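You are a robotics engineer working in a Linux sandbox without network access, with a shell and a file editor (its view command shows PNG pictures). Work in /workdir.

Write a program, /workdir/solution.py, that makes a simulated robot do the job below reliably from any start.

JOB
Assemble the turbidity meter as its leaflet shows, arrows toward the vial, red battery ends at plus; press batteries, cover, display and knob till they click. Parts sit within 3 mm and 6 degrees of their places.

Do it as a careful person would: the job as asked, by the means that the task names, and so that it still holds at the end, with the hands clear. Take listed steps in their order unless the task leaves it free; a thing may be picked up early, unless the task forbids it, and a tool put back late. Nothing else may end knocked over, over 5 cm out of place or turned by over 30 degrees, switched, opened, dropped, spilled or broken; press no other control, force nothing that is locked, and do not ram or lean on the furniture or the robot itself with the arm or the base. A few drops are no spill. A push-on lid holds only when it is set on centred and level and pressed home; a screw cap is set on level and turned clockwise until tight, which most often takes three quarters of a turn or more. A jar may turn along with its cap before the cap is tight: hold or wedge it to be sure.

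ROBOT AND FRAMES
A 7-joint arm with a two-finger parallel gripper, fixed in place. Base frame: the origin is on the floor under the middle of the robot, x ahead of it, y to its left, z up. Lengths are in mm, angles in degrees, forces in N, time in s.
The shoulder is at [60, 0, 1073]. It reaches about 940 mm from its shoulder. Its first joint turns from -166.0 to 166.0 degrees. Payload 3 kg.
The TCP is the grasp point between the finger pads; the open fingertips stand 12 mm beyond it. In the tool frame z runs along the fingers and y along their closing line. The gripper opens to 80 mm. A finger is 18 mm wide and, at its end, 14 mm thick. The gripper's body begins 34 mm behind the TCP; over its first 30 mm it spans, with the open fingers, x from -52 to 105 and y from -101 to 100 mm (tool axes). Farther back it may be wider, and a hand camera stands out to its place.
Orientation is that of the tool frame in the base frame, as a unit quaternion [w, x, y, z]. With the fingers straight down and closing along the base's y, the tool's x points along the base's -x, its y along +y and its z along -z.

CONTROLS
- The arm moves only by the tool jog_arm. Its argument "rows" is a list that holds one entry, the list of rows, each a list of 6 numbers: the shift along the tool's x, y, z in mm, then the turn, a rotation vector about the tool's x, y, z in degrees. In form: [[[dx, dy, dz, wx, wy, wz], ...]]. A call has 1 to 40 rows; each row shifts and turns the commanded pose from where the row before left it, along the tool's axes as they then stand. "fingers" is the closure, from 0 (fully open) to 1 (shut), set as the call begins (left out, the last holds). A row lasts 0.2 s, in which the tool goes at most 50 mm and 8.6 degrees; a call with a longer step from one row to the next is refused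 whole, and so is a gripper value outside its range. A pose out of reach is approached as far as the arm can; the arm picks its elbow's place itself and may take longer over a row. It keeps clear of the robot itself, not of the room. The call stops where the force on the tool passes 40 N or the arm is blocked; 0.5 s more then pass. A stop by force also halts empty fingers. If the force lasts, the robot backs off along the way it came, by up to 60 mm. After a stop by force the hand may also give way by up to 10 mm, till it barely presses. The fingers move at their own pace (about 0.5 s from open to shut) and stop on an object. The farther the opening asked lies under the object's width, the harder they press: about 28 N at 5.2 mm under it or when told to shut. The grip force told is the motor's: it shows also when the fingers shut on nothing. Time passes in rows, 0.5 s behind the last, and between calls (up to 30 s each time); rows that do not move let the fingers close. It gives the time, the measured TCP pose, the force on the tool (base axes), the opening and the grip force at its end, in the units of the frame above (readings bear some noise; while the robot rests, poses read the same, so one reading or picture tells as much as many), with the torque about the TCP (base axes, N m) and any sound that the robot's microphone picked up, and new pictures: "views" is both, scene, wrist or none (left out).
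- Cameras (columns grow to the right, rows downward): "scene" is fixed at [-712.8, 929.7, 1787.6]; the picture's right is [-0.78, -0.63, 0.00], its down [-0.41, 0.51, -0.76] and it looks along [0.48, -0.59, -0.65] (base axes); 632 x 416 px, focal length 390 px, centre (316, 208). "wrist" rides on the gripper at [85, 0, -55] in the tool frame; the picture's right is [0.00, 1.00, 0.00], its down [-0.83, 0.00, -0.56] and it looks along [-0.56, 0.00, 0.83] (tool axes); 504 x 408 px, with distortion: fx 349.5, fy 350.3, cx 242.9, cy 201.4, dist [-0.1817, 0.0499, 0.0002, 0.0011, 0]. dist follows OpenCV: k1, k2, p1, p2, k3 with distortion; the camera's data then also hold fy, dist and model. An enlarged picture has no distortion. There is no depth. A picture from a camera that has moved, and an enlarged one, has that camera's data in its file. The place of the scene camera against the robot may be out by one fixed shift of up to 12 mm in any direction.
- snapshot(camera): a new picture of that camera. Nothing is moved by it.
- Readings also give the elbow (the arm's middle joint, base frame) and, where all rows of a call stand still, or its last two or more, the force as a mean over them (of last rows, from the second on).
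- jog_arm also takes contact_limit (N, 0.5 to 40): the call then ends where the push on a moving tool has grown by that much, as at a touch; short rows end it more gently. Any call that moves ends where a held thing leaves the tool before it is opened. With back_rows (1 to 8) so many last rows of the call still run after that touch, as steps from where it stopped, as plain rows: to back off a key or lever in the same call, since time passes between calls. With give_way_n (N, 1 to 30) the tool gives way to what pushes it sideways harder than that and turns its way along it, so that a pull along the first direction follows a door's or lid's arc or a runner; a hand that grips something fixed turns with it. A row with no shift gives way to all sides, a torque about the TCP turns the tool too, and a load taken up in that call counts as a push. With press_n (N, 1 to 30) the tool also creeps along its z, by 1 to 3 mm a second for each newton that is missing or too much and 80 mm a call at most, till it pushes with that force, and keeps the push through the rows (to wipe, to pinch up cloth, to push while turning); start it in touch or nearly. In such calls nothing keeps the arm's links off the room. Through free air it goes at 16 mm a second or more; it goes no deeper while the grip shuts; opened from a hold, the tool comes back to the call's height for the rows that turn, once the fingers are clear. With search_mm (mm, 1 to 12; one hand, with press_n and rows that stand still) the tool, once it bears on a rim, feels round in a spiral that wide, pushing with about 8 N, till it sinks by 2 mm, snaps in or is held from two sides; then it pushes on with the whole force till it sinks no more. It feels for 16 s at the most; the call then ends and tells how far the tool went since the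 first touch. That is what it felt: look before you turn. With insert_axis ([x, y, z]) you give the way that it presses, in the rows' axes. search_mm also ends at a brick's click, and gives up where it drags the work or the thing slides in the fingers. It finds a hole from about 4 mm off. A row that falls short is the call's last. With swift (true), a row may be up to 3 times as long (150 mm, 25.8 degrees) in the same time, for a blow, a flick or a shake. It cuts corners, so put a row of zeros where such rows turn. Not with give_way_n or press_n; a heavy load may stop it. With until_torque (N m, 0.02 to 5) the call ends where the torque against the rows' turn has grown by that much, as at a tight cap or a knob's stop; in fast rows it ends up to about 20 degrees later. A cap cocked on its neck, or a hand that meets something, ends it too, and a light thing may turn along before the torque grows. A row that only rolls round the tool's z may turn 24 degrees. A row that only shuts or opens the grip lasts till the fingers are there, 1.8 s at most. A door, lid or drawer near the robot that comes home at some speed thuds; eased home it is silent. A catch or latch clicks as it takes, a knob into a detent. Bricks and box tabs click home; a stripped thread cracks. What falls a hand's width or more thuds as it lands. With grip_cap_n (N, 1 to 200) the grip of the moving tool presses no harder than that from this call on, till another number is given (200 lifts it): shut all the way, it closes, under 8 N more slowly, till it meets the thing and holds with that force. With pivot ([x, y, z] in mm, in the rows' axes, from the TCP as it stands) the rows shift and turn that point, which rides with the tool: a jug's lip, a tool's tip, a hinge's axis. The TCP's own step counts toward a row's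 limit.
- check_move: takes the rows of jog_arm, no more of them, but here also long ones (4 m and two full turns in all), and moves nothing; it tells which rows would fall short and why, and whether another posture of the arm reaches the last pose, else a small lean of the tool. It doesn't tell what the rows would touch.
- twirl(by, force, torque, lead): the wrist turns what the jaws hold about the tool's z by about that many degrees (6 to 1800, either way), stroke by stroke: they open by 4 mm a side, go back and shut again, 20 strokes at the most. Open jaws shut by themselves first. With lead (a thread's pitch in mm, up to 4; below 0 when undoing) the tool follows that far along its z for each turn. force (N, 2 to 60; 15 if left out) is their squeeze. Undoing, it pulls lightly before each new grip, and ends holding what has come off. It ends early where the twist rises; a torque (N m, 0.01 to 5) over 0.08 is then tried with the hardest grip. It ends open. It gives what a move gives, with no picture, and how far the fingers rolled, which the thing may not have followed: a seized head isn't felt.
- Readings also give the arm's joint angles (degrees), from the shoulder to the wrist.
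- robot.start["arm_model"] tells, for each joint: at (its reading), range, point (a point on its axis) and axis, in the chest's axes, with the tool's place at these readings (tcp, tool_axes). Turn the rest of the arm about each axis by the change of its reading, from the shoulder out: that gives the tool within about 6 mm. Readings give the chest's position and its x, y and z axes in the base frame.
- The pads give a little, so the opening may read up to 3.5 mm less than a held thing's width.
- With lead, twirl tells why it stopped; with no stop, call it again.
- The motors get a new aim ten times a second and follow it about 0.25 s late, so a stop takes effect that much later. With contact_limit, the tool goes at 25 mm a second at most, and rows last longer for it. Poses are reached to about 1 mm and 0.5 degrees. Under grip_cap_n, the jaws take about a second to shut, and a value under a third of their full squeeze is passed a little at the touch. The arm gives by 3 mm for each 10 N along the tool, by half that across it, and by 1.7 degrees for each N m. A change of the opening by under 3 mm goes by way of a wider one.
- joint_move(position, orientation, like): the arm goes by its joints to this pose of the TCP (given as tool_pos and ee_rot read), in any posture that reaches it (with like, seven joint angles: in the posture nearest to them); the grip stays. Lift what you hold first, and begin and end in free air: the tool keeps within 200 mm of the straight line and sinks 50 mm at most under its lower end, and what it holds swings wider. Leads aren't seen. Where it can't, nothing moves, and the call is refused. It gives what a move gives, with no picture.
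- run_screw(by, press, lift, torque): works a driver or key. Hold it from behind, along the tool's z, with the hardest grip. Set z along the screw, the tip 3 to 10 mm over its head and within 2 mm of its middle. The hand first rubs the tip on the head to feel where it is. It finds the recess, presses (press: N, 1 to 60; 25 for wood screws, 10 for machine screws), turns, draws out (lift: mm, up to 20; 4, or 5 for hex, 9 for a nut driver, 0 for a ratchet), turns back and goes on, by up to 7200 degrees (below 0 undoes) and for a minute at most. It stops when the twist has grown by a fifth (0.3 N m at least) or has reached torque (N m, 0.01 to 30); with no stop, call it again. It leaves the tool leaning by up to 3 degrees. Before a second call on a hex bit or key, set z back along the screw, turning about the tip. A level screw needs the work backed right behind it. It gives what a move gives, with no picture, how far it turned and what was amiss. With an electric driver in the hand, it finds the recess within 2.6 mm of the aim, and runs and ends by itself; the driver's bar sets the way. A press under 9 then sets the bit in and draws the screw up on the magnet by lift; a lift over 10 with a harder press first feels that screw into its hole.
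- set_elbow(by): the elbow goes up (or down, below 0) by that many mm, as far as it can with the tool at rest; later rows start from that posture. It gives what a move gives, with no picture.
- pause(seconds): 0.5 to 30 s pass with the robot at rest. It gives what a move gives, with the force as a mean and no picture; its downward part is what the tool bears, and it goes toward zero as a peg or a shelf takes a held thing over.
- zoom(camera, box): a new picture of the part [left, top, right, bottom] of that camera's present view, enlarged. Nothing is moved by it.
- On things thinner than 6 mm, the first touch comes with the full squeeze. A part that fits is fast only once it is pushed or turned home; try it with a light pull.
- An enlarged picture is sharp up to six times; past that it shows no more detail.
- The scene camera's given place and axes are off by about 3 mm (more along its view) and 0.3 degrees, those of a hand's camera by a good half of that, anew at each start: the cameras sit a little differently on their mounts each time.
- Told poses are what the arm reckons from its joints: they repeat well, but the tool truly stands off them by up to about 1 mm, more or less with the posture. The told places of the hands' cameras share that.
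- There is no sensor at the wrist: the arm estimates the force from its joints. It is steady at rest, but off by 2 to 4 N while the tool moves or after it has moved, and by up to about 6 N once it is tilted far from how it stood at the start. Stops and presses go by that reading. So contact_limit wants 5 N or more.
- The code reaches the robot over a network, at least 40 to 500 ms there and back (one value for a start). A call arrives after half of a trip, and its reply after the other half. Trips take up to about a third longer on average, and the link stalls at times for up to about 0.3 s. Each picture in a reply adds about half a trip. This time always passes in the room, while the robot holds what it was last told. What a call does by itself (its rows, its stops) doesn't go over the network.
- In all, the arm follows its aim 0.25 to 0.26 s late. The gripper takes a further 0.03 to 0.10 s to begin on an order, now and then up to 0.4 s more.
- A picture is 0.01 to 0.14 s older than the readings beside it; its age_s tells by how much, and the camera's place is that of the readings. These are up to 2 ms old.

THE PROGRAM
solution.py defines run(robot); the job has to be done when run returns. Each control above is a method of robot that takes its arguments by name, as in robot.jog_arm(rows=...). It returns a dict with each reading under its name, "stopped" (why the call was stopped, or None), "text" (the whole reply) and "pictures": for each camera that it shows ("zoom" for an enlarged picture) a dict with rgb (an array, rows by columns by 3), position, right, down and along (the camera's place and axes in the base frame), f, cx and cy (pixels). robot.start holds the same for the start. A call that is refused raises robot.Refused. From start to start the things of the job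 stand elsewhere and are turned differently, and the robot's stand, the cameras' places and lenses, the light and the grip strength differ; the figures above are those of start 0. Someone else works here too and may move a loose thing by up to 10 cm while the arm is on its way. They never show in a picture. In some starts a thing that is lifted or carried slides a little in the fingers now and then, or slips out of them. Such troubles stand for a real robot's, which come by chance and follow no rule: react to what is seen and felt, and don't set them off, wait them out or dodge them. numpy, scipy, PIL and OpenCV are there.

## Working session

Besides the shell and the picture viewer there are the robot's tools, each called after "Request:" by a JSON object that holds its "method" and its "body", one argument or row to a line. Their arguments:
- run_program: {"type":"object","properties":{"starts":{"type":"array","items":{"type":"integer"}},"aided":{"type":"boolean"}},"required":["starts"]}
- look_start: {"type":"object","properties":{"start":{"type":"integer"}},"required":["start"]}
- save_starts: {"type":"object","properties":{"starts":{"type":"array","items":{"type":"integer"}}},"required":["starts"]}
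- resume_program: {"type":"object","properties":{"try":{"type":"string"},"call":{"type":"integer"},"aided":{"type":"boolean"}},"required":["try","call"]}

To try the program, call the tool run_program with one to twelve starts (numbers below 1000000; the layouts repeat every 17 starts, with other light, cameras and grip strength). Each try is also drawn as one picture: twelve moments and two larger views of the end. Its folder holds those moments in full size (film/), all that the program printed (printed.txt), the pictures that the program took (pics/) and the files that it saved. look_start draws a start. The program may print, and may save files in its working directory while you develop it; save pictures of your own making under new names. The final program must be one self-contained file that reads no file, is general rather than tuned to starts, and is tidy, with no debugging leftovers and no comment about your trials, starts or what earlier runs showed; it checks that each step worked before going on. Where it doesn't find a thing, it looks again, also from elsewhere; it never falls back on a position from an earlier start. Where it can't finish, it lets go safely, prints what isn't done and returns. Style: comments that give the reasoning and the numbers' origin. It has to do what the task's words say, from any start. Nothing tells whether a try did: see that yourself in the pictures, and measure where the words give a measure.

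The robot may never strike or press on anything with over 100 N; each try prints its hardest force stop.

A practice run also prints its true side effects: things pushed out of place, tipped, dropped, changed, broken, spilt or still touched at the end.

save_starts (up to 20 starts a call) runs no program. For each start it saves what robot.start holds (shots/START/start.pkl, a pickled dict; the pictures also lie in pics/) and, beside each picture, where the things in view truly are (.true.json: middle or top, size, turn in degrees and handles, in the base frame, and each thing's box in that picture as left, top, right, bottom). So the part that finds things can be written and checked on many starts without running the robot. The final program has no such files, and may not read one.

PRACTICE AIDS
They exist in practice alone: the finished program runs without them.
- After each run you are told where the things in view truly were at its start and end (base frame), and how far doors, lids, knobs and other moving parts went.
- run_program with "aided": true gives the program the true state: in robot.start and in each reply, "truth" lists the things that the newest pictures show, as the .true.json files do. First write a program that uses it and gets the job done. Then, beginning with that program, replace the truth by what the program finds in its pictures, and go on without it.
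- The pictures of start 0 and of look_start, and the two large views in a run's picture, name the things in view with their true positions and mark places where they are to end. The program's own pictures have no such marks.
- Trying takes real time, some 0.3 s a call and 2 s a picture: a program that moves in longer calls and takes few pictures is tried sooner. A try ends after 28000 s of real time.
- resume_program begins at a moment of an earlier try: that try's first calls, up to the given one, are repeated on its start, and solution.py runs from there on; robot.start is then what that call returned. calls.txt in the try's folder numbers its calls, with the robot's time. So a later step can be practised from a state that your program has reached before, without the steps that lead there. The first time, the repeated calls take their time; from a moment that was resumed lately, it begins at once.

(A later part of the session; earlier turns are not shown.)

```bash
cd /workdir && cat src/30_view.py src/40_meter.py
```

```text
# ---------------------------------------------------------------------------------------------
# Pictures
# ---------------------------------------------------------------------------------------------

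CAMERA_PLACE = np.array([85.0, 0.0, -55.0])     # in the tool frame, from the robot's description


def told_pose(picture):
    axes = np.column_stack([picture[name] for name in ("right", "down", "along")])
    return pose(picture["position"], Rotation.from_matrix(axes).as_matrix())


class Mount:
    """How the hand camera truly stands, given the place that a picture tells.

    The told place has two errors. One stays the same in the base frame; as the camera rides on
    the hand, it shows when told places are compared with tool poses at several turns of the hand.
    The other is the camera's offset on its mount, which only pictures can show.
    """

    def __init__(self, tools, tolds):
        drawn = pose(CAMERA_PLACE, tools[0][:3, :3].T @ tolds[0][:3, :3])
        terms = np.vstack([np.c_[tool[:3, :3], np.eye(3)] for tool in tools])
        gaps = np.vstack([np.c_[told[:3, 3] - (tool @ drawn)[:3, 3],
                                turn_vector(told[:3, :3] @ (tool @ drawn)[:3, :3].T)]
                          for tool, told in zip(tools, tolds)])
        # What the poses leave open stays as the robot's description has it.
        terms, gaps = np.vstack([terms, 0.5 * np.eye(6)[:3]]), np.vstack([gaps, np.zeros((3, 2))])
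        errors = np.linalg.lstsq(terms, gaps, rcond=None)[0]
        self.on_tool = pose(CAMERA_PLACE + errors[:3, 0], turn(*errors[:3, 1]) @ drawn[:3, :3])
        self.shift, self.tilt = errors[3:].T
        self.offset = np.eye(4)

    def tool(self, told):
        steady = pose(told[:3, 3] - self.shift, turn(*-self.tilt) @ told[:3, :3])
        return steady @ inverse(self.on_tool)

    def camera(self, tool):
        return tool @ self.on_tool @ self.offset


class View:
    """A picture of the hand camera with its projection."""

    def __init__(self, picture, mount, opening):
        self.rgb = np.asarray(picture["rgb"], np.float32)
        self.height, self.width = self.rgb.shape[:2]
        self.smooth = cv2.GaussianBlur(self.rgb, (0, 0), 1.0)
        self.focal = np.array([picture["f"], picture.get("fy", picture["f"])], float)
        self.centre = np.array([picture["cx"], picture["cy"]], float)
        self.distortion = np.array(picture.get("dist", np.zeros(5)), float)
        self.told, self.opening = told_pose(picture), opening
        self.place(mount)

    def place(self, mount):
        self.tool = mount.tool(self.told)
        self.camera = mount.camera(self.tool)

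    def project(self, points, camera=None):
        """Pixel coordinates, in which pixel i covers i to i + 1."""
        local = apply(inverse(self.camera if camera is None else camera), points)
        # The lens polynomial folds back far outside the picture, so the slope is limited.
        x, y = np.moveaxis(np.clip(local[..., :2] / np.maximum(local[..., 2:], 1), -1.5, 1.5), -1, 0)
        k1, k2, p1, p2, k3 = self.distortion
        r2 = x * x + y * y
        radial = 1 + r2 * (k1 + r2 * (k2 + r2 * k3))
        bent = np.stack([x * radial + 2 * p1 * x * y + p2 * (r2 + 2 * x * x),
                         y * radial + p1 * (r2 + 2 * y * y) + 2 * p2 * x * y], axis=-1)
        return bent * self.focal + self.centre

    def on_plane(self, pixels, z):
        """Where the rays of these pixels meet the level plane at height z."""
        flat = ((np.asarray(pixels, float) - self.centre) / self.focal).reshape(-1, 1, 2)
        flat = cv2.undistortPoints(flat, np.eye(3), self.distortion).reshape(-1, 2)
        rays = np.c_[flat, np.ones(len(flat))] @ self.camera[:3, :3].T
        eye = self.camera[:3, 3]
        return eye + rays * ((z - eye[2]) / np.minimum(rays[:, 2:], -1e-3))

    def scale(self, point):
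        """Pixels per mm at a point."""
        return self.focal[0] / max(apply(inverse(self.camera), point)[2], 1)

    def holds(self, pixels, margin=0.0):
        return ((pixels >= margin) & (pixels <= [self.width - margin, self.height - margin])).all(-1)

    def sample(self, image, pixels, order=1):
        where = [pixels[..., 1] - 0.5, pixels[..., 0] - 0.5]
        if image.ndim == 2:
            return map_coordinates(image, where, order=order, mode="nearest")
        return np.stack([self.sample(image[..., i], pixels, order) for i in range(3)], axis=-1)

    def paint(self, image, points, value, convex=True):
        """Fill the outline of some points in an image of this view's size."""
        pixels = np.round((self.project(points) - 0.5) * 16).astype(np.int32)
        cv2.fillPoly(image, [cv2.convexHull(pixels) if convex else pixels], value, shift=4)

    def mask(self, point_sets, grow=0):
        image = np.zeros((self.height, self.width), np.uint8)
        for points in point_sets:
            self.paint(image, points, 1)
        grow = int(round(grow))
        return cv2.dilate(image, np.ones((2 * grow + 1,) * 2, np.uint8)) if grow else image

    def finger_mask(self, grow=3):
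        return self.mask([apply(self.tool, piece) for piece in finger_pieces(self.opening)], grow)


def finger_pieces(opening):
    """Convex pieces that cover both fingers, in the tool frame.

    The tip is 18 mm wide, 14 mm thick and 19 mm long; above it the finger slants outward till
    its back stands 27 mm off the pad's face where it meets the body.
    """
    levels = ((12, 9, 0, 14.5), (-8, 9, 0, 15)), ((-8, 9.5, 6, 16), (-36, 11, 14, 28))
    return [np.array([[sx * half, side * (opening / 2 + y), z] for z, half, *ys in piece
                      for y in ys for sx in (-1, 1)]) for piece in levels for side in (-1, 1)]


def picture_normals(view, points, tangents):
    """Pixels of outline points, and unit normals to the right of the outline's direction."""
    pixels = view.project(points)
    way = view.project(points + 0.05 * tangents / np.linalg.norm(tangents, axis=1)[:, None]) - pixels
    return pixels, np.c_[way[:, 1], -way[:, 0]] / (np.linalg.norm(way, axis=1)[:, None] + 1e-9)


def peak_offsets(strength, steps):
    """Where each row of strength peaks (between samples), its height, and whether it is inside."""
    rows, best = np.arange(len(strength)), strength.argmax(axis=1)
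    inside = (best > 0) & (best < len(steps) - 1)
    best = np.clip(best, 1, len(steps) - 2)
    left, top, right = (strength[rows, best + i] for i in (-1, 0, 1))
    between = 0.5 * (left - right) / np.minimum(left - 2 * top + right, -1e-9)
    return steps[best] + np.clip(between, -1, 1) * (steps[1] - steps[0]), top, inside


# ---------------------------------------------------------------------------------------------
# Finding the meter
# ---------------------------------------------------------------------------------------------

SHOULDER = np.array([60.0, 0.0, 1073.0])


def spot_meter(view):
    """Match the pattern of dark openings in the light top against the picture, seen from above.

    Gives the correlation and the pose, good to about 3 mm and 2 degrees.
    """
    cell, z = 2.5, TABLE_HEIGHT + HOUSING_HEIGHT
    size = np.array(HOUSING) - 4
    pattern = np.ones((int(size[1] / cell), int(size[0] / cell)), np.float32)
    half = (np.array(pattern.shape[::-1]) - 1) / 2
    for outline in (*OPENINGS.values(), rectangle(*HEADER.centre[:2], *2 * HEADER.half[:2])):
        cv2.fillPoly(pattern, [np.round((outline / cell + half) * 16).astype(np.int32)], 0, shift=4)
    pattern = cv2.GaussianBlur(pattern, (0, 0), 1.0)
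    grey = np.sqrt(view.smooth.mean(axis=2))
    middle = view.on_plane([view.centre], z)[0]
    steps = np.arange(-200, 200) * cell
    grid = np.stack([*np.meshgrid(steps, steps), np.zeros((400, 400))], axis=-1)
    pixels = (view.project(grid + middle) - 0.5).astype(np.float32)
    above = cv2.remap(grey, pixels[..., 0], pixels[..., 1], cv2.INTER_LINEAR)
    # A little fixed noise keeps the correlation defined where the picture ends.
    above += np.random.default_rng(0).normal(0, 0.1, above.shape).astype(np.float32)
    best = (-1.0, None)
    for yaw in range(0, 360, 3):
        spin = cv2.getRotationMatrix2D((200, 200), yaw, 1)
        match = cv2.matchTemplate(cv2.warpAffine(above, spin, (400, 400), borderMode=cv2.BORDER_REFLECT),
                                  pattern, cv2.TM_CCOEFF_NORMED)
        _, score, _, corner = cv2.minMaxLoc(match)
        if score > best[0]:
            offset = (np.array(corner) + half - 200) * cell
            best = (score, pose(middle + turn(z=yaw) @ [*offset, 0], turn(z=yaw)))
    return best


def meter_edges(names):
    """Points on the rims of these openings and of the housing, and directions that have the
    light top on their right when seen from above."""
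    points, tangents = [], []
    outlines = [(OPENINGS[name], 2.0) for name in names] + [(rectangle(0, 0, *HOUSING)[::-1], 5.0)]
    for outline, spacing in outlines:
        on, side = along_outline(outline, spacing)
        away = np.linalg.norm(on[:, None] - outline[None], axis=2).min(axis=1)
        keep = (away > 1.5) | (len(outline) > 4)        # corners are blurred
        points.append(at_height(on, 0)[keep])
        tangents.append(at_height((np.roll(outline, -1, axis=0) - outline)[side], 0)[keep])
    return np.vstack(points), np.vstack(tangents)


def find_rims(view, points, tangents, reach, hidden):
    """Seek the step from dark to light within reach (mm) of each point.

    Gives the numbers of the points for which there is one, its pixel and its normal.
    """
    pixels, normals = picture_normals(view, points, tangents)
    normals = -normals                          # rows grow downward, which mirrors the picture
    span = max(reach * view.scale(points.mean(axis=0)), 2.5)
    steps = np.arange(-span, span + 0.01, 0.5)
    line = pixels[:, None] + steps[None, :, None] * normals[:, None]
    grey = view.sample(view.smooth.mean(axis=2), line, order=3)
    offset, slope, inside = peak_offsets(np.gradient(grey, steps, axis=1), steps)
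    # A true rim is a step of at least 2 % of the brightness for each pixel; shadows are softer.
    good = (inside & (slope > 0.02 * grey.max(axis=1)) & view.holds(line, 2).all(axis=1)
            & ~view.sample(hidden, line, order=0).any(axis=1))
    return np.flatnonzero(good), (pixels + offset[:, None] * normals)[good], normals[good]


def fit_meter(views, start, spreads, reaches, names=tuple(OPENINGS), covers=()):
    """Fit the meter's pose, and the camera's offset on its mount, to the rims in the views.

    spreads holds how far each may be off: the meter's x, y, z and yaw, the camera's place and
    its turn. covers are the vertices of things that may hide rims. Gives the pose, the further
    offset of the camera, the median miss in mm and the number of rim points that were used.
    """
    points, tangents = meter_edges(names)
    fixed = [apply(start, solid.vertices) for solid in (HEADER, SHAFT)]
    hidden = [view.finger_mask(6) | view.mask([*fixed, *covers], 1.5 * view.scale(start[:3, 3]))
              for view in views]
    spreads = np.array([*spreads[:4], *[spreads[4]] * 3, *[spreads[5]] * 3])

    def unpack(x):
        x = x * spreads
        return pose(start[:3, 3] + x[:3], turn(z=x[3]) @ start[:3, :3]), pose(x[4:7], turn(*x[7:]))

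    def misses(x, found):
        meter, mount = unpack(x)
        return np.concatenate([
            ((view.project(apply(meter, points[used]), camera @ mount) - pixels) * normals).sum(1)
            / view.scale(start[:3, 3]) for view, camera, (used, pixels, normals)
            in zip(views, cameras, found)])

    cameras, x = [view.camera for view in views], np.zeros(10)
    for reach in reaches:
        meter, mount = unpack(x)
        found = []
        for view, camera, mask in zip(views, cameras, hidden):
            view.camera = camera @ mount
            found.append(find_rims(view, apply(meter, points), tangents @ meter[:3, :3].T, reach, mask))
            view.camera = camera
        if sum(len(used) for used, _, _ in found) < 12:
            return start, np.eye(4), np.inf, 0
        # Neighbouring points share their errors, so each counts as good to 0.5 mm only.
        soft = max(reach / 8, 0.1)
        x = least_squares(lambda x: np.r_[softened(misses(x, found), soft) / 0.5, x], x).x
    left = np.abs(misses(x, found))
    return *unpack(x), float(np.median(left)), len(left)


def softened(misses, scale):
    """Residuals whose squares grow only as a logarithm beyond scale, so that strays count little."""
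    return np.sign(misses) * scale * np.sqrt(np.log1p((misses / scale) ** 2))
```

```bash
cd /workdir && cat src/50_parts.py src/60_arm.py
```

```text
# ---------------------------------------------------------------------------------------------
# Finding and measuring parts
# ---------------------------------------------------------------------------------------------

# Hue, saturation and brightness of each colour, with the housing's cream taken as white. A range
# is (none below, full from, full to, none above); brightness has to allow for the hand's shadow.
ANY = (-2, -1, 999, 1000)
COLOURS = {
    "red": ((-28, -14, 9, 16), (0.30, 0.45, 2, 3), ANY),
    "orange": ((10, 16, 29, 35), (0.36, 0.52, 2, 3), (0.08, 0.16, 9, 10)),
    "yellow": ((34, 39, 60, 75), (0.28, 0.44, 2, 3), ANY),
    "green": ((85, 110, 152, 166), (0.22, 0.35, 2, 3), ANY),
    "teal": ((125, 145, 188, 203), (0.14, 0.26, 2, 3), (-1, 0, 0.55, 0.8)),
    "blue": ((205, 214, 236, 255), (0.32, 0.46, 2, 3), ANY),
    "screen": ((55, 80, 155, 180), (0.03, 0.07, 0.3, 0.42), (0.2, 0.33, 9, 10)),
    "sample": (ANY, (-1, 0, 0.42, 0.55), (0.08, 0.15, 0.65, 0.85)),
    "grey": (ANY, (-1, 0, 0.30, 0.42), (0.06, 0.12, 0.7, 0.95)),
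    "black": (ANY, (-1, 0, 0.40, 0.60), (-1, 0, 0.3, 0.45)),
    "paper": (ANY, (-1, 0, 0.22, 0.34), (0.2, 0.35, 9, 10)),
    "white": (ANY, (-1, 0, 0.14, 0.26), (0.25, 0.42, 9, 10)),
}
DARK, LIGHT = ("grey", "black", "sample"), ("paper", "white")

RESTING = (5, 5, 0.02, 0.01, 0.01, 10)      # what fit_part may change of a part on a level floor
FOUND = 0.55                                # the least rating at which a part counts as found


def ramp(value, low, high):
    return np.clip((value - low) / (high - low), 0, 1)


def housing_white(views, meter):
    """The colour of the housing's top; pixels that are burnt out give only its brightness."""
    strip = np.stack(np.meshgrid(np.arange(-100, 30, 3.0), [-44, -40, -36, -32]), -1).reshape(-1, 2)
    front = np.c_[np.arange(-100, 100, 3.0), np.tile([-HOUSING[1] / 2, -3], (67, 1))]
    seen = []
    for view in views:
        faces_camera = apply(inverse(meter), view.camera[:3, 3])[1] < -100
        points = np.vstack([at_height(strip, 0), front[:len(front) * faces_camera]])
        pixels = view.project(apply(meter, points))
        clear = view.holds(pixels, 2) & (view.sample(view.finger_mask(6), pixels, 0) == 0)
        seen.append(view.sample(view.smooth, pixels[clear]))
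    seen = np.vstack(seen)
    brightest = seen.max(axis=1)
    usable = seen[brightest <= max(245, np.percentile(brightest, 5))]
    tint = np.median(usable / usable.max(axis=1, keepdims=True), axis=0)
    return (tint * np.percentile(brightest, 80)).astype(np.float32)


class Scan:
    """A view made ready for finding parts in it.

    covers are the vertices of things in front of which nothing is sought. On the table a dark part
    is darker than what lies round it; in the hand or in the meter it has any ground.
    """

    def __init__(self, view, white, covers=(), any_ground=False):
        self.view, self.any_ground = view, any_ground
        balanced = view.smooth / white
        # A channel that is burnt out is at least as bright as the others.
        balanced += ramp(view.smooth, 235, 250) * (balanced.max(axis=2, keepdims=True) - balanced)
        self.hsv = cv2.cvtColor(balanced, cv2.COLOR_RGB2HSV)
        # In logarithms a shadow shifts brightness alone. Tints differ less than brightness does,
        # but are steadier, so they count threefold.
        logs = np.log(balanced + 0.05)
        self.shade = logs.mean(axis=2)
        self.looks = logs * 3 - self.shade[..., None] * (3 - 3 ** -0.5)
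        self.hidden = view.mask(covers) | view.finger_mask()
        self.known = {}

    def colour(self, name):
        """How well each pixel fits a colour, from 0 to 1."""
        if name not in self.known:
            fit = np.ones(self.shade.shape, np.float32)
            for channel, (a, b, c, d) in enumerate(COLOURS[name]):
                value = self.hsv[..., channel]
                if channel == 0 and name == "red":
                    value = wrap(value)
                fit *= ramp(value, a, b) * ramp(value, d, c)
            self.known[name] = fit
        return self.known[name]

    def border(self, name, inner, outer):
        """How much each pair of pixels looks like the two sides of that colour's border.

        Gives that and whether the pair can be seen at all.
        """
        def index(pixels):
            return (np.clip(pixels[..., 1], 0, self.view.height - 1).astype(int),
                    np.clip(pixels[..., 0], 0, self.view.width - 1).astype(int))

        a, b = index(inner), index(outer)
        seen = self.view.holds(inner, 1) & self.view.holds(outer, 1) & (self.hidden[a] == 0)
        fit = self.colour(name)
        if name in DARK + LIGHT:
            seen &= self.hidden[b] == 0
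            value = fit[a] * ramp(np.linalg.norm(self.looks[a] - self.looks[b], axis=-1), 0.08, 0.22)
            if name in DARK and not self.any_ground:
                value *= ramp(self.shade[b] - self.shade[a], -0.15, 0.05)
            elif name == "paper":
                value *= ramp(self.shade[a] - self.shade[b], -0.05, 0.15)
        elif name == "orange":      # the table's wood has the same hue, but is paler
            value = fit[a] * ramp(self.hsv[a][..., 1] - self.hsv[b][..., 1], 0.04, 0.12)
        else:
            value = fit[a] * (1 - 0.8 * fit[b])
        return value * seen, seen


def outline(view, kind, where, spacing, marks=False):
    """Points along the part's outline in this view, for each colour that it has.

    Yields the colour, the points in the part's frame, their pixels and the outward normals.
    """
    shapes = []
    for solid in kind.seen_from(apply(inverse(where), view.camera[:3, 3])):
        pixels = view.project(apply(where, solid.vertices)).astype(np.float32)
        hull = cv2.convexHull(pixels, returnPoints=False)[:, 0]
        shapes.append((solid.colour, solid.vertices[hull], pixels[hull]))
    hulls = [pixels for _, _, pixels in shapes]
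    if marks and angle_between(where[:3, 2], view.camera[:3, 3] - where[:3, 3]) < 72:
        shapes += [(colour, corners[::-1], view.project(apply(where, corners[::-1])))
                   for corners, colour in kind.marks[-1:]]
    scale = view.scale(where[:3, 3])
    for number, (colour, corners, pixels) in enumerate(shapes):
        sides = np.roll(pixels, -1, axis=0) - pixels
        lengths = np.linalg.norm(sides, axis=1) + 1e-6
        points, side = along_outline(corners, spacing * scale, lengths)
        normals = (np.c_[sides[:, 1], -sides[:, 0]] / lengths[:, None])[side]
        on = view.project(apply(where, points))
        keep = np.ones(len(on), bool)
        for other, hull in enumerate(hulls):
            # A solid's outline ends behind a nearer solid, and is lost before one of its colour.
            if other != number < len(hulls) and (other < number or shapes[other][0] == colour):
                keep &= [cv2.pointPolygonTest(hull, (u, v), False) < 0
                         for u, v in on + normals * scale]
        if keep.any():
            yield colour, points[keep], on[keep], normals[keep]


def support(scan, kind, where, gap, shifts=np.zeros((1, 2)), spacing=4.0):
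    """The share of the part's outline that the picture bears out, for each shift in pixels.

    Each side of the outline is sampled gap mm from it. An outline of which less than 60 % can
    be seen counts as lacking the rest.
    """
    gap = max(gap * scan.view.scale(where[:3, 3]), 1.8)
    total, seen, count = 0.0, 0.0, 0
    for colour, _, pixels, normals in outline(scan.view, kind, where, spacing):
        on = pixels[None] + shifts[:, None]
        if kind is DISPLAY:
            value, visible = display_border(scan, on - gap * normals, on + gap * normals)
        else:
            value, visible = scan.border(colour, on - gap * normals, on + gap * normals)
        total, seen, count = total + value.sum(1), seen + visible.sum(1), count + len(pixels)
    return total / np.maximum(seen, 0.6 * count)


def display_border(scan, inner, outer):
    """The display's green case shows only at its sides; its top is black almost to the rim."""
    (teal, _), (black, seen) = (scan.border(name, inner, outer) for name in ("teal", "black"))
    return np.maximum(teal, black) * seen, seen


def filling(scan, kind, where):
    """How well the colours inside the outline agree: the worst of the part's colours."""
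    view = scan.view
    labels = np.zeros(scan.shade.shape, np.uint8)
    eye = apply(inverse(where), view.camera[:3, 3])
    names = []
    for solid in kind.seen_from(eye)[::-1]:
        names.append(solid.colour)
        view.paint(labels, apply(where, solid.vertices), len(names))
    if eye[2] > kind.size[2] / 2 + 0.25 * np.linalg.norm(eye):
        for corners, colour in kind.marks:
            names.append(colour)
            view.paint(labels, apply(where, corners), len(names), convex=False)
    labels[scan.hidden > 0] = 0
    shares = [scan.colour(name)[labels == number].mean() for number, name in enumerate(names, 1)
              if (name == "screen" if "screen" in names else number <= len(kind.solids))
              and (labels == number).sum() > 20]
    return min(shares, default=0.0)


def rating(scan, kind, where):
    """From 0 to 1, how well a fitted part agrees with the picture; true parts reach 0.7 or more."""
    return float(support(scan, kind, where, 1.2, spacing=2.0)[0]
                 * ramp(filling(scan, kind, where), 0.15, 0.55))


def fit_part(scans, kind, start, axes, spreads, reaches, prior=None):
    """Fit a part's pose to its outline and marks.

    The pose may leave prior (else start) by about spreads: three shifts along the columns of
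    axes, and three turns about them. reaches are the distances searched, in mm, round by round.
    """
    prior = start if prior is None else prior
    spreads = np.array(spreads, float)
    x = np.r_[(start[:3, 3] - prior[:3, 3]) @ axes,
              turn_vector(start[:3, :3] @ prior[:3, :3].T) @ axes] / spreads

    def unpack(x):
        x = x * spreads
        return pose(prior[:3, 3] + axes @ x[:3], turn(*axes @ x[3:]) @ prior[:3, :3])

    def misses(x, found):
        where = unpack(x)
        return np.concatenate([((view.project(apply(where, points)) - pixels) * normals).sum(1)
                               / view.scale(where[:3, 3]) for view, points, pixels, normals in found])

    for reach in reaches:
        found = [(scan.view, *edge) for scan in scans
                 for edge in find_borders(scan, kind, unpack(x), reach)]
        if sum(len(points) for _, points, _, _ in found) < 8:
            break
        soft = max(reach / 5, 0.15)
        x = least_squares(lambda x: np.r_[softened(misses(x, found), soft) / 0.4, x], x,
                          max_nfev=8).x
    return unpack(x)


def find_borders(scan, kind, where, reach):
    """For points on the outline, the nearest clear border of the right colour along the normal."""
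    view = scan.view
    scale = view.scale(where[:3, 3])
    # The leaflet is sampled farther from its edge, so that its printed lines do not count.
    span, gap = max(reach * scale, 2.5), max((3 if kind is LEAFLET else 0.7) * scale, 2.0)
    steps = np.linspace(-span, span, 2 * math.ceil(span / 0.7) + 1)
    for colour, points, pixels, normals in outline(view, kind, where, 1.3, marks=True):
        line = pixels[:, None] + steps[None, :, None] * normals[:, None]
        inner, outer = line - gap * normals[:, None], line + gap * normals[:, None]
        likely, seen = (display_border(scan, inner, outer) if colour == "teal"
                        else scan.border(colour, inner, outer))
        # The steepest change of the picture's own values marks the border without bias.
        slope = np.linalg.norm(np.gradient(view.sample(view.smooth, line), steps, axis=1), axis=2)
        slope = cv2.GaussianBlur(slope, (7, 1), 1.2)
        likely = cv2.dilate(likely.astype(np.float32), np.ones((1, 3), np.uint8))
        offset, height, inside = peak_offsets(slope * likely * (1 - 0.4 * (steps / span) ** 2), steps)
        good = inside & (likely.max(axis=1) > 0.4) & (seen.mean(axis=1) > 0.7) & (height > 0.8)
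        if good.any():
            yield points[good], (pixels + offset[:, None] * normals)[good], normals[good]


def see_held(scan, kind, hold):
    """A held part's pose in the tool frame, as it appears. It can slide and tip only along the pads."""
    tool, fits = scan.view.tool, []
    for slide, tilt in ((0, 0), (5, 0), (3, 7), (3, -7)):
        start = tool @ pose((0, 0, slide), turn(y=tilt)) @ hold
        where = fit_part([scan], kind, start, tool[:3, :3], (2, 0.5, 2, 0.3, 2, 0.3),
                         (4, 2.5, 1.5, 1), tool @ hold)
        fits.append((support(scan, kind, where, 0.8, spacing=1.5)[0] - 0.004 * slide, where))
    score, where = max(fits, key=lambda fit: fit[0])
    return inverse(tool) @ where if score > 0.4 else hold


def read_direction(scans, kind, where, flips=False):
    """Of the poses that give the same outline, the one whose signs lie as in the pictures.

    Only with flips may the part's top and bottom change places.
    """
    quarters = (0,) if not kind.marks else range(0, 4, 1 if kind.size[0] == kind.size[1] else 2)
    turns = [turn(x=over) @ turn(z=90 * quarter) for over in (0, 180)[:1 + flips] for quarter in quarters]
    return max((where @ pose(rotation=spin) for spin in turns),
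               key=lambda turned: sum(evidence(scan, sign, turned) for scan in scans for sign in kind.signs))


def evidence(scan, sign, where):
    """Above 0 if the picture shows the sign on its face, below 0 if not, 0 if the face is not in sight.

    The measure is the share of the face's variation in colour that the sign explains.
    """
    view, points = scan.view, apply(where, sign.points)
    facing = math.cos(math.radians(angle_between(where[:3, :3] @ sign.normal, view.camera[:3, 3] - points[0])))
    pixels = view.project(points)
    clear = view.holds(pixels) & (view.sample(scan.hidden, pixels, 0) == 0)
    if facing < 0.3 or min(clear[sign.marked].mean(), clear[~sign.marked].mean()) < 0.5:
        return 0.0
    looks, marked = view.sample(scan.looks, pixels[clear]), sign.marked[clear]
    contrast = np.linalg.norm(looks[marked].mean(axis=0) - looks[~marked].mean(axis=0))
    explained = marked.var() * contrast ** 2 / (looks.var(axis=0).sum() + 1e-6)
    return facing * (explained * ramp(contrast, 0.05, 0.15) - 0.25)


def see_seated(scan, step, seat):
    """The rating and the pose of a part in or on its place, which leaves it little room sideways."""
    fits = []
    for height in (0, CLIP_HEIGHT) if step.kind is BATTERY else np.arange(0, step.entry + 1, 4.0)[:6]:
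        shown = step.kind if step.clicks else step.kind.above(-step.place[2, 3] - height)
        where = fit_part([scan], shown, raised(seat, height), np.eye(3), (0.6, 0.6, 0.6, 0.01, 0.01, 2), (3, 1.5))
        fits.append((support(scan, shown, where, 0.8, spacing=1.5)[0], rating(scan, shown, where), where))
< truncated lines 291-335 >
... VIAL and not upright else 7,) * 2, np.uint8)
        near = cv2.dilate((view.sample(plain, probes, 0) * view.holds(probes)).reshape(17, 17), spread).ravel() > 0.5
        if not near.any():
            continue
        shifts = (pixels - view.project(middle))[near]
        best = (0.0, None)
        for yaw in range(0, outline_period(kind, rotation), 10 if max(kind.size) > 40 else 15):
            where = pose(middle, turn(z=yaw) @ rotation)
            scores = support(scan, kind, where, 3.0, shifts, max(kind.size) / 7)
            if scores.max() > best[0]:
                best = (scores.max(), pose(places[near][scores.argmax()], where[:3, :3]))
        guesses.append(best)
    found, tried = [], []
    for score, where in sorted(guesses, key=lambda guess: -guess[0]):
        if score < 0.35 or len(tried) >= 5:
            break
        if all(np.linalg.norm(where[:3, 3] - other[:3, 3]) > 8 for other in tried):
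            tried.append(where)
            where = fit_part([scan], kind, where, np.eye(3), RESTING, (4, 2.5))
            where = read_direction([scan], kind, where)
            found.append((rating(scan, kind, where), where))
    return sorted(found, key=lambda item: -item[0])


def find_leaflet(scans, meter):
    """Fit the leaflet, which leans back behind the meter, to its outline."""
    def agreement(where):
        return np.mean([support(scan, LEAFLET, where, 5.0, spacing=12.0)[0] for scan in scans])

    lean = turn(x=-LEAFLET_LEAN)
    guesses = [meter @ pose((x, y, 3 - HOUSING_HEIGHT), lean)
               for x in range(-120, 121, 8) for y in range(52, 125, 8)]
    return fit_part(scans, LEAFLET, max(guesses, key=agreement), meter[:3, :3],
                    (8, 8, 0.01, 0.01, 0.01, 1), (8, 4, 3))


class Thing:
    """A part, or the battery rest, at a pose."""

    def __init__(self, kind, where):
        self.kind, self.where = kind, where

    @property
    def vertices(self):
        return apply(self.where, self.kind.vertices)

    @property
    def upright(self):
        return self.where[2, 2] > math.cos(math.radians(3))

    def distance(self, points):
        local = apply(inverse(self.where), points)
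        return min(np.min(solid.distance(local)) for solid in self.kind.solids)

    def overlaps(self, other):
        """Whether the middle of one lies in the other."""
        return min(self.distance(other.where[:3, 3]), other.distance(self.where[:3, 3])) < 4


def is_over(points, frame, size, margin):
    """Whether points lie, seen from above, within a margin of a rectangle round a frame's origin."""
    return (np.abs(apply(inverse(frame), points)[..., :2]) < np.array(size) / 2 + margin).all(axis=-1)


def is_open(points, meter, leaflet, margin):
    """Whether points lie, seen from above, by a margin off the housing and the leaflet."""
    behind = apply(inverse(leaflet @ pose(rotation=turn(x=LEAFLET_LEAN))), points)
    return (~is_over(points, meter, HOUSING, margin)
            & ((np.abs(behind[..., 0]) > LEAFLET.size[0] / 2 + margin) | (behind[..., 1] < -margin)))


def agreed_rating(scans, thing):
    """The mean of a thing's two best ratings in the views that hold all of it."""
    ratings = sorted(rating(scan, thing.kind, thing.where) for scan in scans
                     if scan.view.holds(scan.view.project(thing.vertices)).all())[-2:]
    return sum(ratings) / (2 if len(ratings) == 2 else 1.2)


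def attitudes(kind):
    """The ways in which a fallen part may lie, as far as they differ in outline."""
    turns = {LENS: (turn(y=90), turn(x=90)), DISPLAY: (turn(x=90), turn(x=-90), turn(x=180)),
             BATTERY: (), COVER: ()}
    return (turn(), *turns.get(kind, [turn(y=90)]))


def candidates(scans, kind, floor, cells, rotations):
    """Rated things of a kind, each fitted to all the views that show it."""
    guesses = [guess for scan in scans for rotation in rotations
               for guess in seek(scan, kind, floor, cells, rotation)]
    found, tried = [], []
    for score, where in sorted(guesses, key=lambda guess: -guess[0]):
        if score < 0.3 or any(np.linalg.norm(where[:3, 3] - other[:3, 3]) < 6
                              and np.allclose(where[2, :3], other[2, :3], atol=0.3) for other in tried):
            continue
        tried.append(where)
        near = [scan for scan in scans if scan.view.holds(scan.view.project(where[:3, 3]))]
        thing = Thing(kind, fit_part(near, kind, where, np.eye(3), RESTING, (4, 2)))
        found.append((agreed_rating(near, thing), thing))
    return found


def map_table(scans, meter, leaflet, wanted, fallen):
    """Find the loose things; wanted lists a kind once for each of its things.

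    The fallen kinds are also sought on their sides and on the housing.
    """
    grid = np.stack(np.meshgrid(np.arange(-400, 401, 40), np.arange(-200, 201, 40)), -1).reshape(-1, 2)
    cells, floor = apply(meter, at_height(grid, 0)), meter[2, 3] - HOUSING_HEIGHT
    table, housing = cells[is_open(cells, meter, leaflet, -20), :2], cells[is_over(cells, meter, HOUSING, 20), :2]
    rated = []
    for kind in dict.fromkeys(wanted):
        rotations = attitudes(kind)[:None if kind in fallen else 1]
        rated += [(score, thing) for score, thing in candidates(scans, kind, floor, table, rotations)
                  if is_open(thing.where[:3, 3], meter, leaflet, 3)]
        if kind in fallen:
            rated += [(score, thing) for score, thing in candidates(scans, kind, meter[2, 3], housing, rotations)
                      if is_over(thing.where[:3, 3], meter, HOUSING, 0)]
    found, wanted = [], list(wanted)
    for score, thing in sorted(rated, key=lambda candidate: -candidate[0]):
        if score > FOUND - 0.05 and thing.kind in wanted and not any(
                thing.overlaps(other) for other in found if {thing.kind, other.kind} != {BATTERY, REST}):
            wanted.remove(thing.kind)
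            found.append(thing)
    for rest, thing in itertools.permutations(found, 2):
        if rest.kind is REST and is_over(thing.where[:3, 3], rest.where, REST.size[:2], 0):
            thing.where = fit_part(scans, thing.kind, raised(thing.where, REST_HEIGHT), np.eye(3), RESTING, (6, 3))
    map_table.all = rated
    return found


def settle(scans, thing, floors):
    """How a thing lies, from close views on several sides."""
    kind = thing.kind

    def agreement(where):
        return np.mean([support(scan, kind, where, 0.8, spacing=1.5)[0] for scan in scans])

    poses = [other.where for floor in floors
             for _, other in candidates(scans, kind, floor, [thing.where[:2, 3]], attitudes(kind))]
    best = max((fit_part(scans, kind, where, np.eye(3), RESTING, (2, 1)) for where in [thing.where, *poses]),
               key=agreement)
    # It may also lie on the rim of something, if that explains the pictures clearly better.
    leaning = fit_part(scans, kind, best, np.eye(3), (5, 5, 5, 10, 10, 10), (6, 4, 2, 1))
    best = leaning if agreement(leaning) > agreement(best) + 0.15 else best
    return read_direction(scans, kind, best, flips=True)

# ---------------------------------------------------------------------------------------------
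# The arm
# ---------------------------------------------------------------------------------------------

FINGERTIP = 12.0                # beyond the TCP
FULL_OPENING = 80.0
TOUCH = 8.0                     # a push that stands clear of the force estimate's 2 to 4 N of error
POINTING_DOWN = np.diag([-1.0, 1.0, -1.0])
# The last joint allows the hand from -119 to 209 degrees about the upright, counted from the
# heading of the arm with the camera on the robot's side. Its middle is 45.
YAW_MIDDLE, YAW_SPAN = 45.0, 152.0


def hand_rotation(yaw, pitch=0.0):
    """Fingers down and the camera looking along yaw; pitch tips the fingers toward the camera."""
    return turn(z=yaw) @ POINTING_DOWN @ turn(y=pitch)


def flange_of(tool):
    """The place of the arm's flange, 207 mm behind the TCP, counted from the shoulder."""
    return tool[:3, 3] - 207 * tool[:3, 2] - SHOULDER


def last_joint(tool):
    """How far the last joint has to turn the hand; a sideways lean adds to the yaw or takes from it."""
    return YAW_MIDDLE + wrap(heading(-flange_of(tool) @ tool[:3, :3]) - YAW_MIDDLE)


def hand_yaw(tool):
    """The yaw of a tool pose, unwound into the range that the last joint covers."""
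    near = heading(flange_of(tool)) + last_joint(tool)
    return near + wrap(heading(tool[:3, 1]) - 90 - near)


def blend(start, end, shares):
    """Poses on the straight way between two, turning through the last joint's free range."""
    yaws = hand_yaw(start), hand_yaw(end)
    first, last = (turn(z=-yaw) @ tool[:3, :3] for yaw, tool in zip(yaws, (start, end)))
    tilt = turn_vector(first.T @ last)
    return [pose(start[:3, 3] + s * (end[:3, 3] - start[:3, 3]),
                 turn(z=yaws[0] + s * (yaws[1] - yaws[0])) @ first @ turn(*s * tilt)) for s in shares]


def steps_between(start, end, shift, angle):
    """Poses from start to end that lie no more than shift and angle apart."""
    swing = abs(hand_yaw(end) - hand_yaw(start))
    first, last = (turn(z=-hand_yaw(tool)) @ tool[:3, :3] for tool in (start, end))
    swing += np.linalg.norm(turn_vector(first.T @ last))
    count = math.ceil(max(np.linalg.norm(end[:3, 3] - start[:3, 3]) / shift, swing / angle, 1))
    return blend(start, end, np.arange(1, count + 1) / count)


def reach_left(tool):
    """By how many mm the arm could stretch farther; below 0 the pose is out of reach.

    The wrist lies 88 mm beside the flange and gets 719 mm from the shoulder (the links of the
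    arm's model). With the flange nearer than 300 mm the arm folds too tightly.
    """
    flange = flange_of(tool)
    x, y, along = flange @ tool[:3, :3]
    return min(719 - math.hypot(along, math.hypot(x, y) - 88), np.hypot(*flange[:2]) - 300,
               7 + YAW_SPAN - abs(last_joint(tool) - YAW_MIDDLE))


def rows_for(chain):
    """The rows of jog_arm that lead from the first pose through the others."""
    steps = [inverse(a) @ b for a, b in zip(chain, chain[1:])]
    return [[[float(v) for v in (*step[:3, 3], *turn_vector(step[:3, :3]))] for step in steps]]


class Setback(Exception):
    """A try went wrong in a way that a new look and another try may mend."""


class Arm:
    """Moves the tool to poses and takes pictures with the hand camera."""

    def __init__(self, robot):
        self.robot, self.clicks = robot, 0
        self.note(robot.start)
        self.aim = self.tool            # the commanded pose, from which the rows count
        self.lens = robot.start["pictures"]["wrist"]
        self.mount = Mount([self.tool], [told_pose(self.lens)])

    def call(self, control, **arguments):
        try:
            return getattr(self.robot, control)(**arguments)
        except self.robot.Refused as refusal:
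            raise Setback(f"the robot refused {control} ({refusal})") from refusal

    def note(self, reply):
        w, x, y, z = reply["ee_rot"]
        self.tool = pose(reply["tool_pos"], Rotation.from_quat([x, y, z, w]).as_matrix())
        self.opening, self.joints = reply["opening"], reply["joint angles"]
        self.clicks += any(word in str(reply.get("heard")) for word in ("snap", "click"))

    def is_at(self, target, shift, angle):
        error = inverse(target) @ self.tool
        return np.linalg.norm(error[:3, 3]) < shift and np.linalg.norm(turn_vector(error[:3, :3])) < angle

    def jog(self, poses, **options):
        """One call through closely spaced poses; False if the arm was stopped or fell short."""
        reply = self.call("jog_arm", rows=rows_for([self.aim, *poses]), **options)
        self.note(reply)
        if reply["stopped"] or "press_n" in options or not self.is_at(poses[-1], 6, 3):
            self.aim = self.tool
            return False
        # The joints stick by some tenths of a mm at random, so the reading corrects the aim in part.
        error = inverse(poses[-1]) @ self.tool
        self.aim = poses[-1] @ pose(0.4 * error[:3, 3], turn(*0.4 * turn_vector(error[:3, :3])))
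        return True

    def go(self, *targets, pace=35.0, rest=1, **options):
        """Go straight from target to target, by pace mm in each row."""
        chain = (self.aim, *targets)
        poses = [p for a, b in zip(chain, chain[1:]) for p in steps_between(a, b, pace, 7.0)]
        poses += [poses[-1]] * rest
        return all(self.jog(poses[first:first + 40], **options) for first in range(0, len(poses), 40))

    def line_up(self, target, point, within):
        """Go to a pose and correct till a point of the tool is this near its place, seen from above."""
        for _ in range(4):
            if not self.go(target, pace=8, contact_limit=TOUCH):
                return False
            if np.hypot(*(apply(self.tool, point) - apply(target, point))[:2]) < within:
                break
        return True

    def feel(self, force):
        """Push straight down, feeling round on a rim till the held part sinks in."""
        down = [float(v) for v in self.aim[:3, :3].T @ -UP]
        self.jog([self.aim] * 3, press_n=force, search_mm=3.5, insert_axis=down)

    def lift_elbow(self):
        """Undo the sideways drift of the elbow, which would in time run a joint to its end."""
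        if abs(self.joints[2]) > 20:
            self.note(self.call("set_elbow", by=300))
            self.aim = self.tool

    def can_follow(self, *targets):
        chain = (self.aim, *targets)
        poses = [p for a, b in zip(chain, chain[1:]) for p in steps_between(a, b, 150, 60)]
        return "would fall short" not in self.call("check_move", rows=rows_for([self.aim, *poses]))

    def set_opening(self, width):
        closure = float(np.clip(1 - width / FULL_OPENING, 0, 1))
        self.note(self.call("jog_arm", rows=[[[0.0] * 6] * 3], fingers=closure))

    def camera_pose(self, position, yaw, pitch):
        """The tool pose that puts the camera at a position."""
        rotation = hand_rotation(yaw, pitch)
        return pose(position - rotation @ CAMERA_PLACE, rotation)

    def snapshot(self):
        return View(self.call("snapshot", camera="wrist")["pictures"]["wrist"], self.mount, self.opening)

    def zoom(self, points, margin=0.1):
        """An enlarged picture that holds these points, as far as the camera sees them."""
        whole = View(self.lens, self.mount, self.opening)
        size = np.array([whole.width, whole.height])
        pixels = np.clip(whole.project(points, self.mount.camera(self.tool)), 0, size)
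        low, high = pixels.min(axis=0), pixels.max(axis=0)
        box = size * np.clip(((high - low) / size).max() * (1 + 2 * margin), 1 / 6, 1)
        corner = np.clip((low + high - box) / 2, 0, size - box)
        reply = self.call("zoom", camera="wrist", box=[int(v) for v in (*corner, *(corner + box))])
        return View(reply["pictures"]["zoom"], self.mount, self.opening)
```

```bash
cd /workdir && sed -n 280,340p src/50_parts.py; cat src/70_plan.py
```

```text
    explained = marked.var() * contrast ** 2 / (looks.var(axis=0).sum() + 1e-6)
    return facing * (explained * ramp(contrast, 0.05, 0.15) - 0.25)


def see_seated(scan, step, seat):
    """The rating and the pose of a part in or on its place, which leaves it little room sideways."""
    fits = []
    for height in (0, CLIP_HEIGHT) if step.kind is BATTERY else np.arange(0, step.entry + 1, 4.0)[:6]:
        shown = step.kind if step.clicks else step.kind.above(-step.place[2, 3] - height)
        where = fit_part([scan], shown, raised(seat, height), np.eye(3), (0.6, 0.6, 0.6, 0.01, 0.01, 2), (3, 1.5))
        fits.append((support(scan, shown, where, 0.8, spacing=1.5)[0], rating(scan, shown, where), where))
    _, score, where = max(fits, key=lambda fit: fit[0])
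    return score, read_direction([scan], step.kind, where)


def is_still_there(scan, thing):
    return support(scan, thing.kind, thing.where, 2.5)[0] > 0.4


def resting(kind, rotation, x, y, floor):
    """The pose of a part that is turned so and rests on a level floor."""
    return pose((x, y, floor - (kind.vertices @ rotation.T)[:, 2].min()), rotation)


def outline_period(kind, rotation):
    """The turn about the upright after which a resting part's outline looks the same."""
    if kind is BATTERY or (kind is VIAL and abs(rotation[2, 2]) < 0.5):
        return 360
    if kind.period == 0 and abs(rotation[2, 2]) > 0.5:
        return 1
    extent = np.ptp(kind.vertices @ rotation.T, axis=0)
    return 90 if abs(extent[0] - extent[1]) < 1 else 180


def seek(scan, kind, floor, cells, rotation):
    """Look for parts of a kind that rest on a floor in one attitude, in square cells 40 mm wide.

    Gives (rating, pose) for the likeliest few, best first.
    """
    view = scan.view
    upright = rotation[2, 2] > 0.5
    telling = "screen" if kind is DISPLAY and upright else kind.solids[0 if kind is BATTERY else -1].colour
    cell = np.stack(np.meshgrid(*[np.arange(-20, 20.1, 2.5)] * 2, [0.0]), axis=-1).reshape(-1, 3)
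    plain = scan.colour(telling) * (scan.hidden == 0)
    if telling in DARK:         # darker than what lies round it, which shadows are by less
        reach = int(95 * view.scale(view.on_plane([view.centre], floor)[0]) / 4) | 1
        small = cv2.morphologyEx(scan.shade[::4, ::4], cv2.MORPH_CLOSE, np.ones((reach, reach)))
        plain = plain * (cv2.resize(small, plain.shape[::-1]) - scan.shade > 0.15)
    guesses = []
    for x, y in cells:
        middle = resting(kind, rotation, x, y, floor)[:3, 3]
        places = middle + cell
        pixels = view.project(places)
        # The colour has to show near the middle, or where the vial has its cap.
        probes = view.project(places + UP * 24 * (kind is VIAL and upright))
        spread = np.ones((21 if kind is VIAL and not upright else 7,) * 2, np.uint8)
        near = cv2.dilate((view.sample(plain, probes, 0) * view.holds(probes)).reshape(17, 17), spread).ravel() > 0.5
        if not near.any():
            continue
        shifts = (pixels - view.project(middle))[near]
        best = (0.0, None)


# ---------------------------------------------------------------------------------------------
# Planning grips and ways
# ---------------------------------------------------------------------------------------------

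# The gripper's body, the camera with its bracket, and the wrist, in the tool frame. Each is drawn
# 2 mm larger than it is.
HAND = np.vstack([solid.surface(spacing) for solid, spacing in (
    (Box((0, 0, -49), (50, 207, 34)), 8), (Box((0, 0, -82), (70, 212, 36)), 12),
    (Box((90, 0, -64), (38, 44, 44)), 8), (Box((52, 0, -76), (60, 44, 32)), 12),
    (Box((-40, 0, -78), (28, 48, 48)), 12), (Box((0, 0, -125), (150, 210, 50)), 20),
    (Cylinder(134, -270, -150), 25))])
FINGER = np.vstack([box.surface(3) for box in (
    Box((0, 7, 2.5), (18, 14, 19)), Box((0, 12, -13.5), (20, 18, 13)), Box((0, 18, -27), (22, 20, 14)))])
FOOT = Box((0, 0, 2 - HOUSING_HEIGHT), (HOUSING[0], HOUSING[1] + 22, 4))
BODY = [*HOUSING_KIND.solids, FOOT, HEADER, SHAFT]
# The leaflet with its stand, 5 mm larger on all sides for the error of its fit.
LEAFLET_SPACE = Box((0, 95, 150), (430, 200, 360))
AMPLE = 6.0                     # more clearance than this earns a plan nothing


def finger_points(opening):
    finger = FINGER + [0, opening / 2, 0]
    return np.vstack([finger, finger * [1, -1, 1]])


def hand_points(opening):
    return np.vstack([HAND, finger_points(opening)])


class Space:
    """What the hand must not touch."""

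    def __init__(self, meter, leaflet, things):
        self.floor = meter[2, 3] - HOUSING_HEIGHT
        placed = [(solid, meter) for solid in BODY] + [(LEAFLET_SPACE, leaflet)]
        placed += [(solid, thing.where) for thing in things for solid in thing.kind.solids]
        self.solids = [(solid, inverse(where)) for solid, where in placed]
        corners = [apply(where, solid.vertices) for solid, where in placed]
        self.starts = np.array([points.min(axis=0) for points in corners]) - 2 * AMPLE
        self.ends = np.array([points.max(axis=0) for points in corners]) + 2 * AMPLE

    def clearance(self, points):
        """The least distance to anything but the table, up to 12 mm; below 0 within 1.5 mm of it."""
        columns = np.ascontiguousarray(points.T)
        low, high = columns.min(axis=1), columns.max(axis=1)
        if low[2] < self.floor + 1.5:
            return -1.0
        least = 2 * AMPLE
        for i in np.flatnonzero(((self.starts < high) & (self.ends > low)).all(axis=1)):
            near = points[((columns > self.starts[i, :, None]) & (columns < self.ends[i, :, None])).all(axis=0)]
            solid, back = self.solids[i]
            least = solid.distance(apply(back, near)).min(initial=least)
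        return least

    def cost(self, tool, points, most=AMPLE):
        """What it costs to come down to a pose: nothing with ample room, infinity without any."""
        room = min(most, reach_left(tool) - 6, reach_left(raised(tool, 70)) - 6)
        for lift in (0, 25):
            if room >= 1:
                room = min(room, self.clearance(apply(raised(tool, lift), points)))
        return 0.4 * (AMPLE - room) ** 2 if room >= 1 else np.inf


class Grip:
    """A way to grip a thing: the tool's pose on it and the width between the pads."""

    def __init__(self, where, tool, width, cost):
        self.where, self.hold = where, inverse(tool) @ where    # hold: its pose in the tool frame
        self.width, self.cost = width, cost
        self.opening = self.seen = None     # before the grip shuts; the hold as a picture shows it

    def tool(self, where):
        return where @ inverse(self.hold)


class Goal:
    """A pose in which a thing is to end, and the height above it at which it is let go."""

    def __init__(self, cost, where, drop=0):
        self.cost, self.where, self.drop = cost, where, drop


def grips(thing, nimble):
    """Ways to grip a thing, the cheapest first.

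    A plain grip comes straight down on its middle. A nimble one may lean and sit off the middle,
    which holds less surely but reaches farther, fits beside a wall and can stand a thing up.
    """
    kind, middle, found = thing.kind, thing.where[:3, 3], []
    on_end = kind.period == 0 and abs(thing.where[2, 2]) > 0.9
    leans = [(0, 0)]
    if nimble:
        pitches = (*range(-24, 49, 12), 55) if thing.upright else range(-35, 66, 5)
        leans = [(pitch, 0) for pitch in pitches] + list(itertools.product((-24, -12, 0, 12, 24), (-11, 11)))
    surface = np.vstack([solid.surface(2) for solid in kind.solids])
    for spin, column, sign in itertools.product(range(0, 90, 10 if on_end else 90), range(3), (1, -1)):
        where = thing.where @ pose(rotation=turn(z=spin))
        closing = sign * where[:3, column]
        if abs(closing[2]) > 0.4:
            continue
        frame = turn(z=heading(closing) - 90) @ turn(x=math.degrees(math.asin(closing[2])))
        local = (apply(where, surface) - middle) @ frame
        bottom, top = local[:, 2].min(), local[:, 2].max()
        for pitch, roll in leans:
            rotation = turn(x=roll) @ hand_rotation(0, pitch)
            # How far below the TCP the lowest corner of a fingertip lies.
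            dip = -(finger_points(np.ptp(local[:, 1]) + 6) @ rotation[2]).min()
            levels = [top - depth for depth in kind.depths] if thing.upright else [-dip, 4 - dip, 8 - dip]
            for rank, tips in enumerate(sorted({max(level - abs(roll) / 2, bottom + 2) for level in levels})):
                between = local[local[:, 2] > tips]
                low, high = between.min(axis=0), between.max(axis=0)
                width, far = high[1] - low[1], max((high[0] - low[0]) / 2 - 6, 5) * (not thing.upright)
                faces = between[between[:, 1] < low[1] + 0.3], between[between[:, 1] > high[1] - 0.3]
                for offset in {0, 4, -4, far, -far} if nimble else (0,):
                    place = np.array([(low[0] + high[0]) / 2 + offset, (low[1] + high[1]) / 2, tips + dip])
                    least = min(bite((face - place) @ rotation) for face in faces)
                    if least > 2.5 and width + 6 <= FULL_OPENING:
                        cost = (1.6 * rank + 0.1 * abs(pitch) + 0.8 * abs(roll) + 0.5 * abs(offset)
                                + 8 * (width > 48) + 3 * max(5 - least, 0))
                        found.append(Grip(where, pose(middle + frame @ place, frame @ rotation), width, cost))
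    return sorted(found, key=lambda grip: grip.cost)


def bite(points):
    """How far inside the rim of a pad the best of these points lies (tool frame)."""
    return np.minimum(9 - np.abs(points[:, 0]), np.minimum(FINGERTIP - points[:, 2], points[:, 2] + 8)).max()


def plan_moves(thing, space, goals, nimble=False):
    """Yield (cost, grip, goal) for clear ways to take a thing to one of the goals, the best first."""
    goals, plans = sorted(goals, key=lambda goal: goal.cost), []
    releases = np.array([raised(goal.where, goal.drop) for goal in goals]).reshape(-1, 4, 4)
    for grip in grips(thing, nimble) if goals else ():
        while plans and plans[0][0] <= grip.cost + goals[0].cost:
            yield plans.pop(0)
        pick, points = grip.tool(grip.where), hand_points(grip.width + 6)
        # The wider the fingers open, the more error they allow, if there is room.
        room, grip.opening = min((space.cost(pick, hand_points(opening), gap), opening) for gap in (6, 3)
                                 for opening in [min(grip.width + 2 * gap, FULL_OPENING)])
        if room == np.inf:
            continue
        # The fingers have to close level and come from above at the goal too.
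        puts, best = releases @ inverse(grip.hold), (np.inf, None)
        for i in np.flatnonzero((np.abs(puts[:, 2, 1]) < 0.22) & (puts[:, 2, 2] < -0.35)):
            cost = goals[i].cost + abs(hand_yaw(puts[i]) - hand_yaw(pick)) / 200
            if cost < best[0]:
                best = min(best, (cost + space.cost(puts[i], points), goals[i]), key=lambda plan: plan[0])
        if best[1] is not None:
            plans.append((grip.cost + room + best[0], grip, best[1]))
            plans.sort(key=lambda plan: plan[0])
    yield from plans


def plan_way(start, end, space, points, meter):
    """Poses that lead up, across and down to end, as low as is clear; None if there is no way.

    The way across stays above the tallest part, since loose things may have been moved. Where the
    leaflet is in the way, it bends through a point in front of the meter.
    """
    lowest = min(apply(tool, points)[:, 2].min() - tool[2, 3] for tool in (start, end))
    least = max(space.floor + VIAL.size[2] + 5 - lowest, min(start[2, 3], end[2, 3]))
    for lift, bend in itertools.product((0, 12, 30, 60, 100, 160, 240), (False, True)):
        way = [raised(tool, max(least + lift - tool[2, 3], 0)) for tool in (start, end)]
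        if bend:
            middle = blend(*way, [0.5])[0]
            front = apply(inverse(meter), middle[:3, 3]) * [1, 0, 1] + [0, -90, 0]
            way.insert(1, pose(apply(meter, front), middle[:3, :3]))
        if all(reach_left(tool) > 4 and space.clearance(apply(tool, points)) >= 4
               for a, b in zip(way, way[1:]) for tool in steps_between(a, b, 14, 7)):
            return [*way, end]
    return None
```

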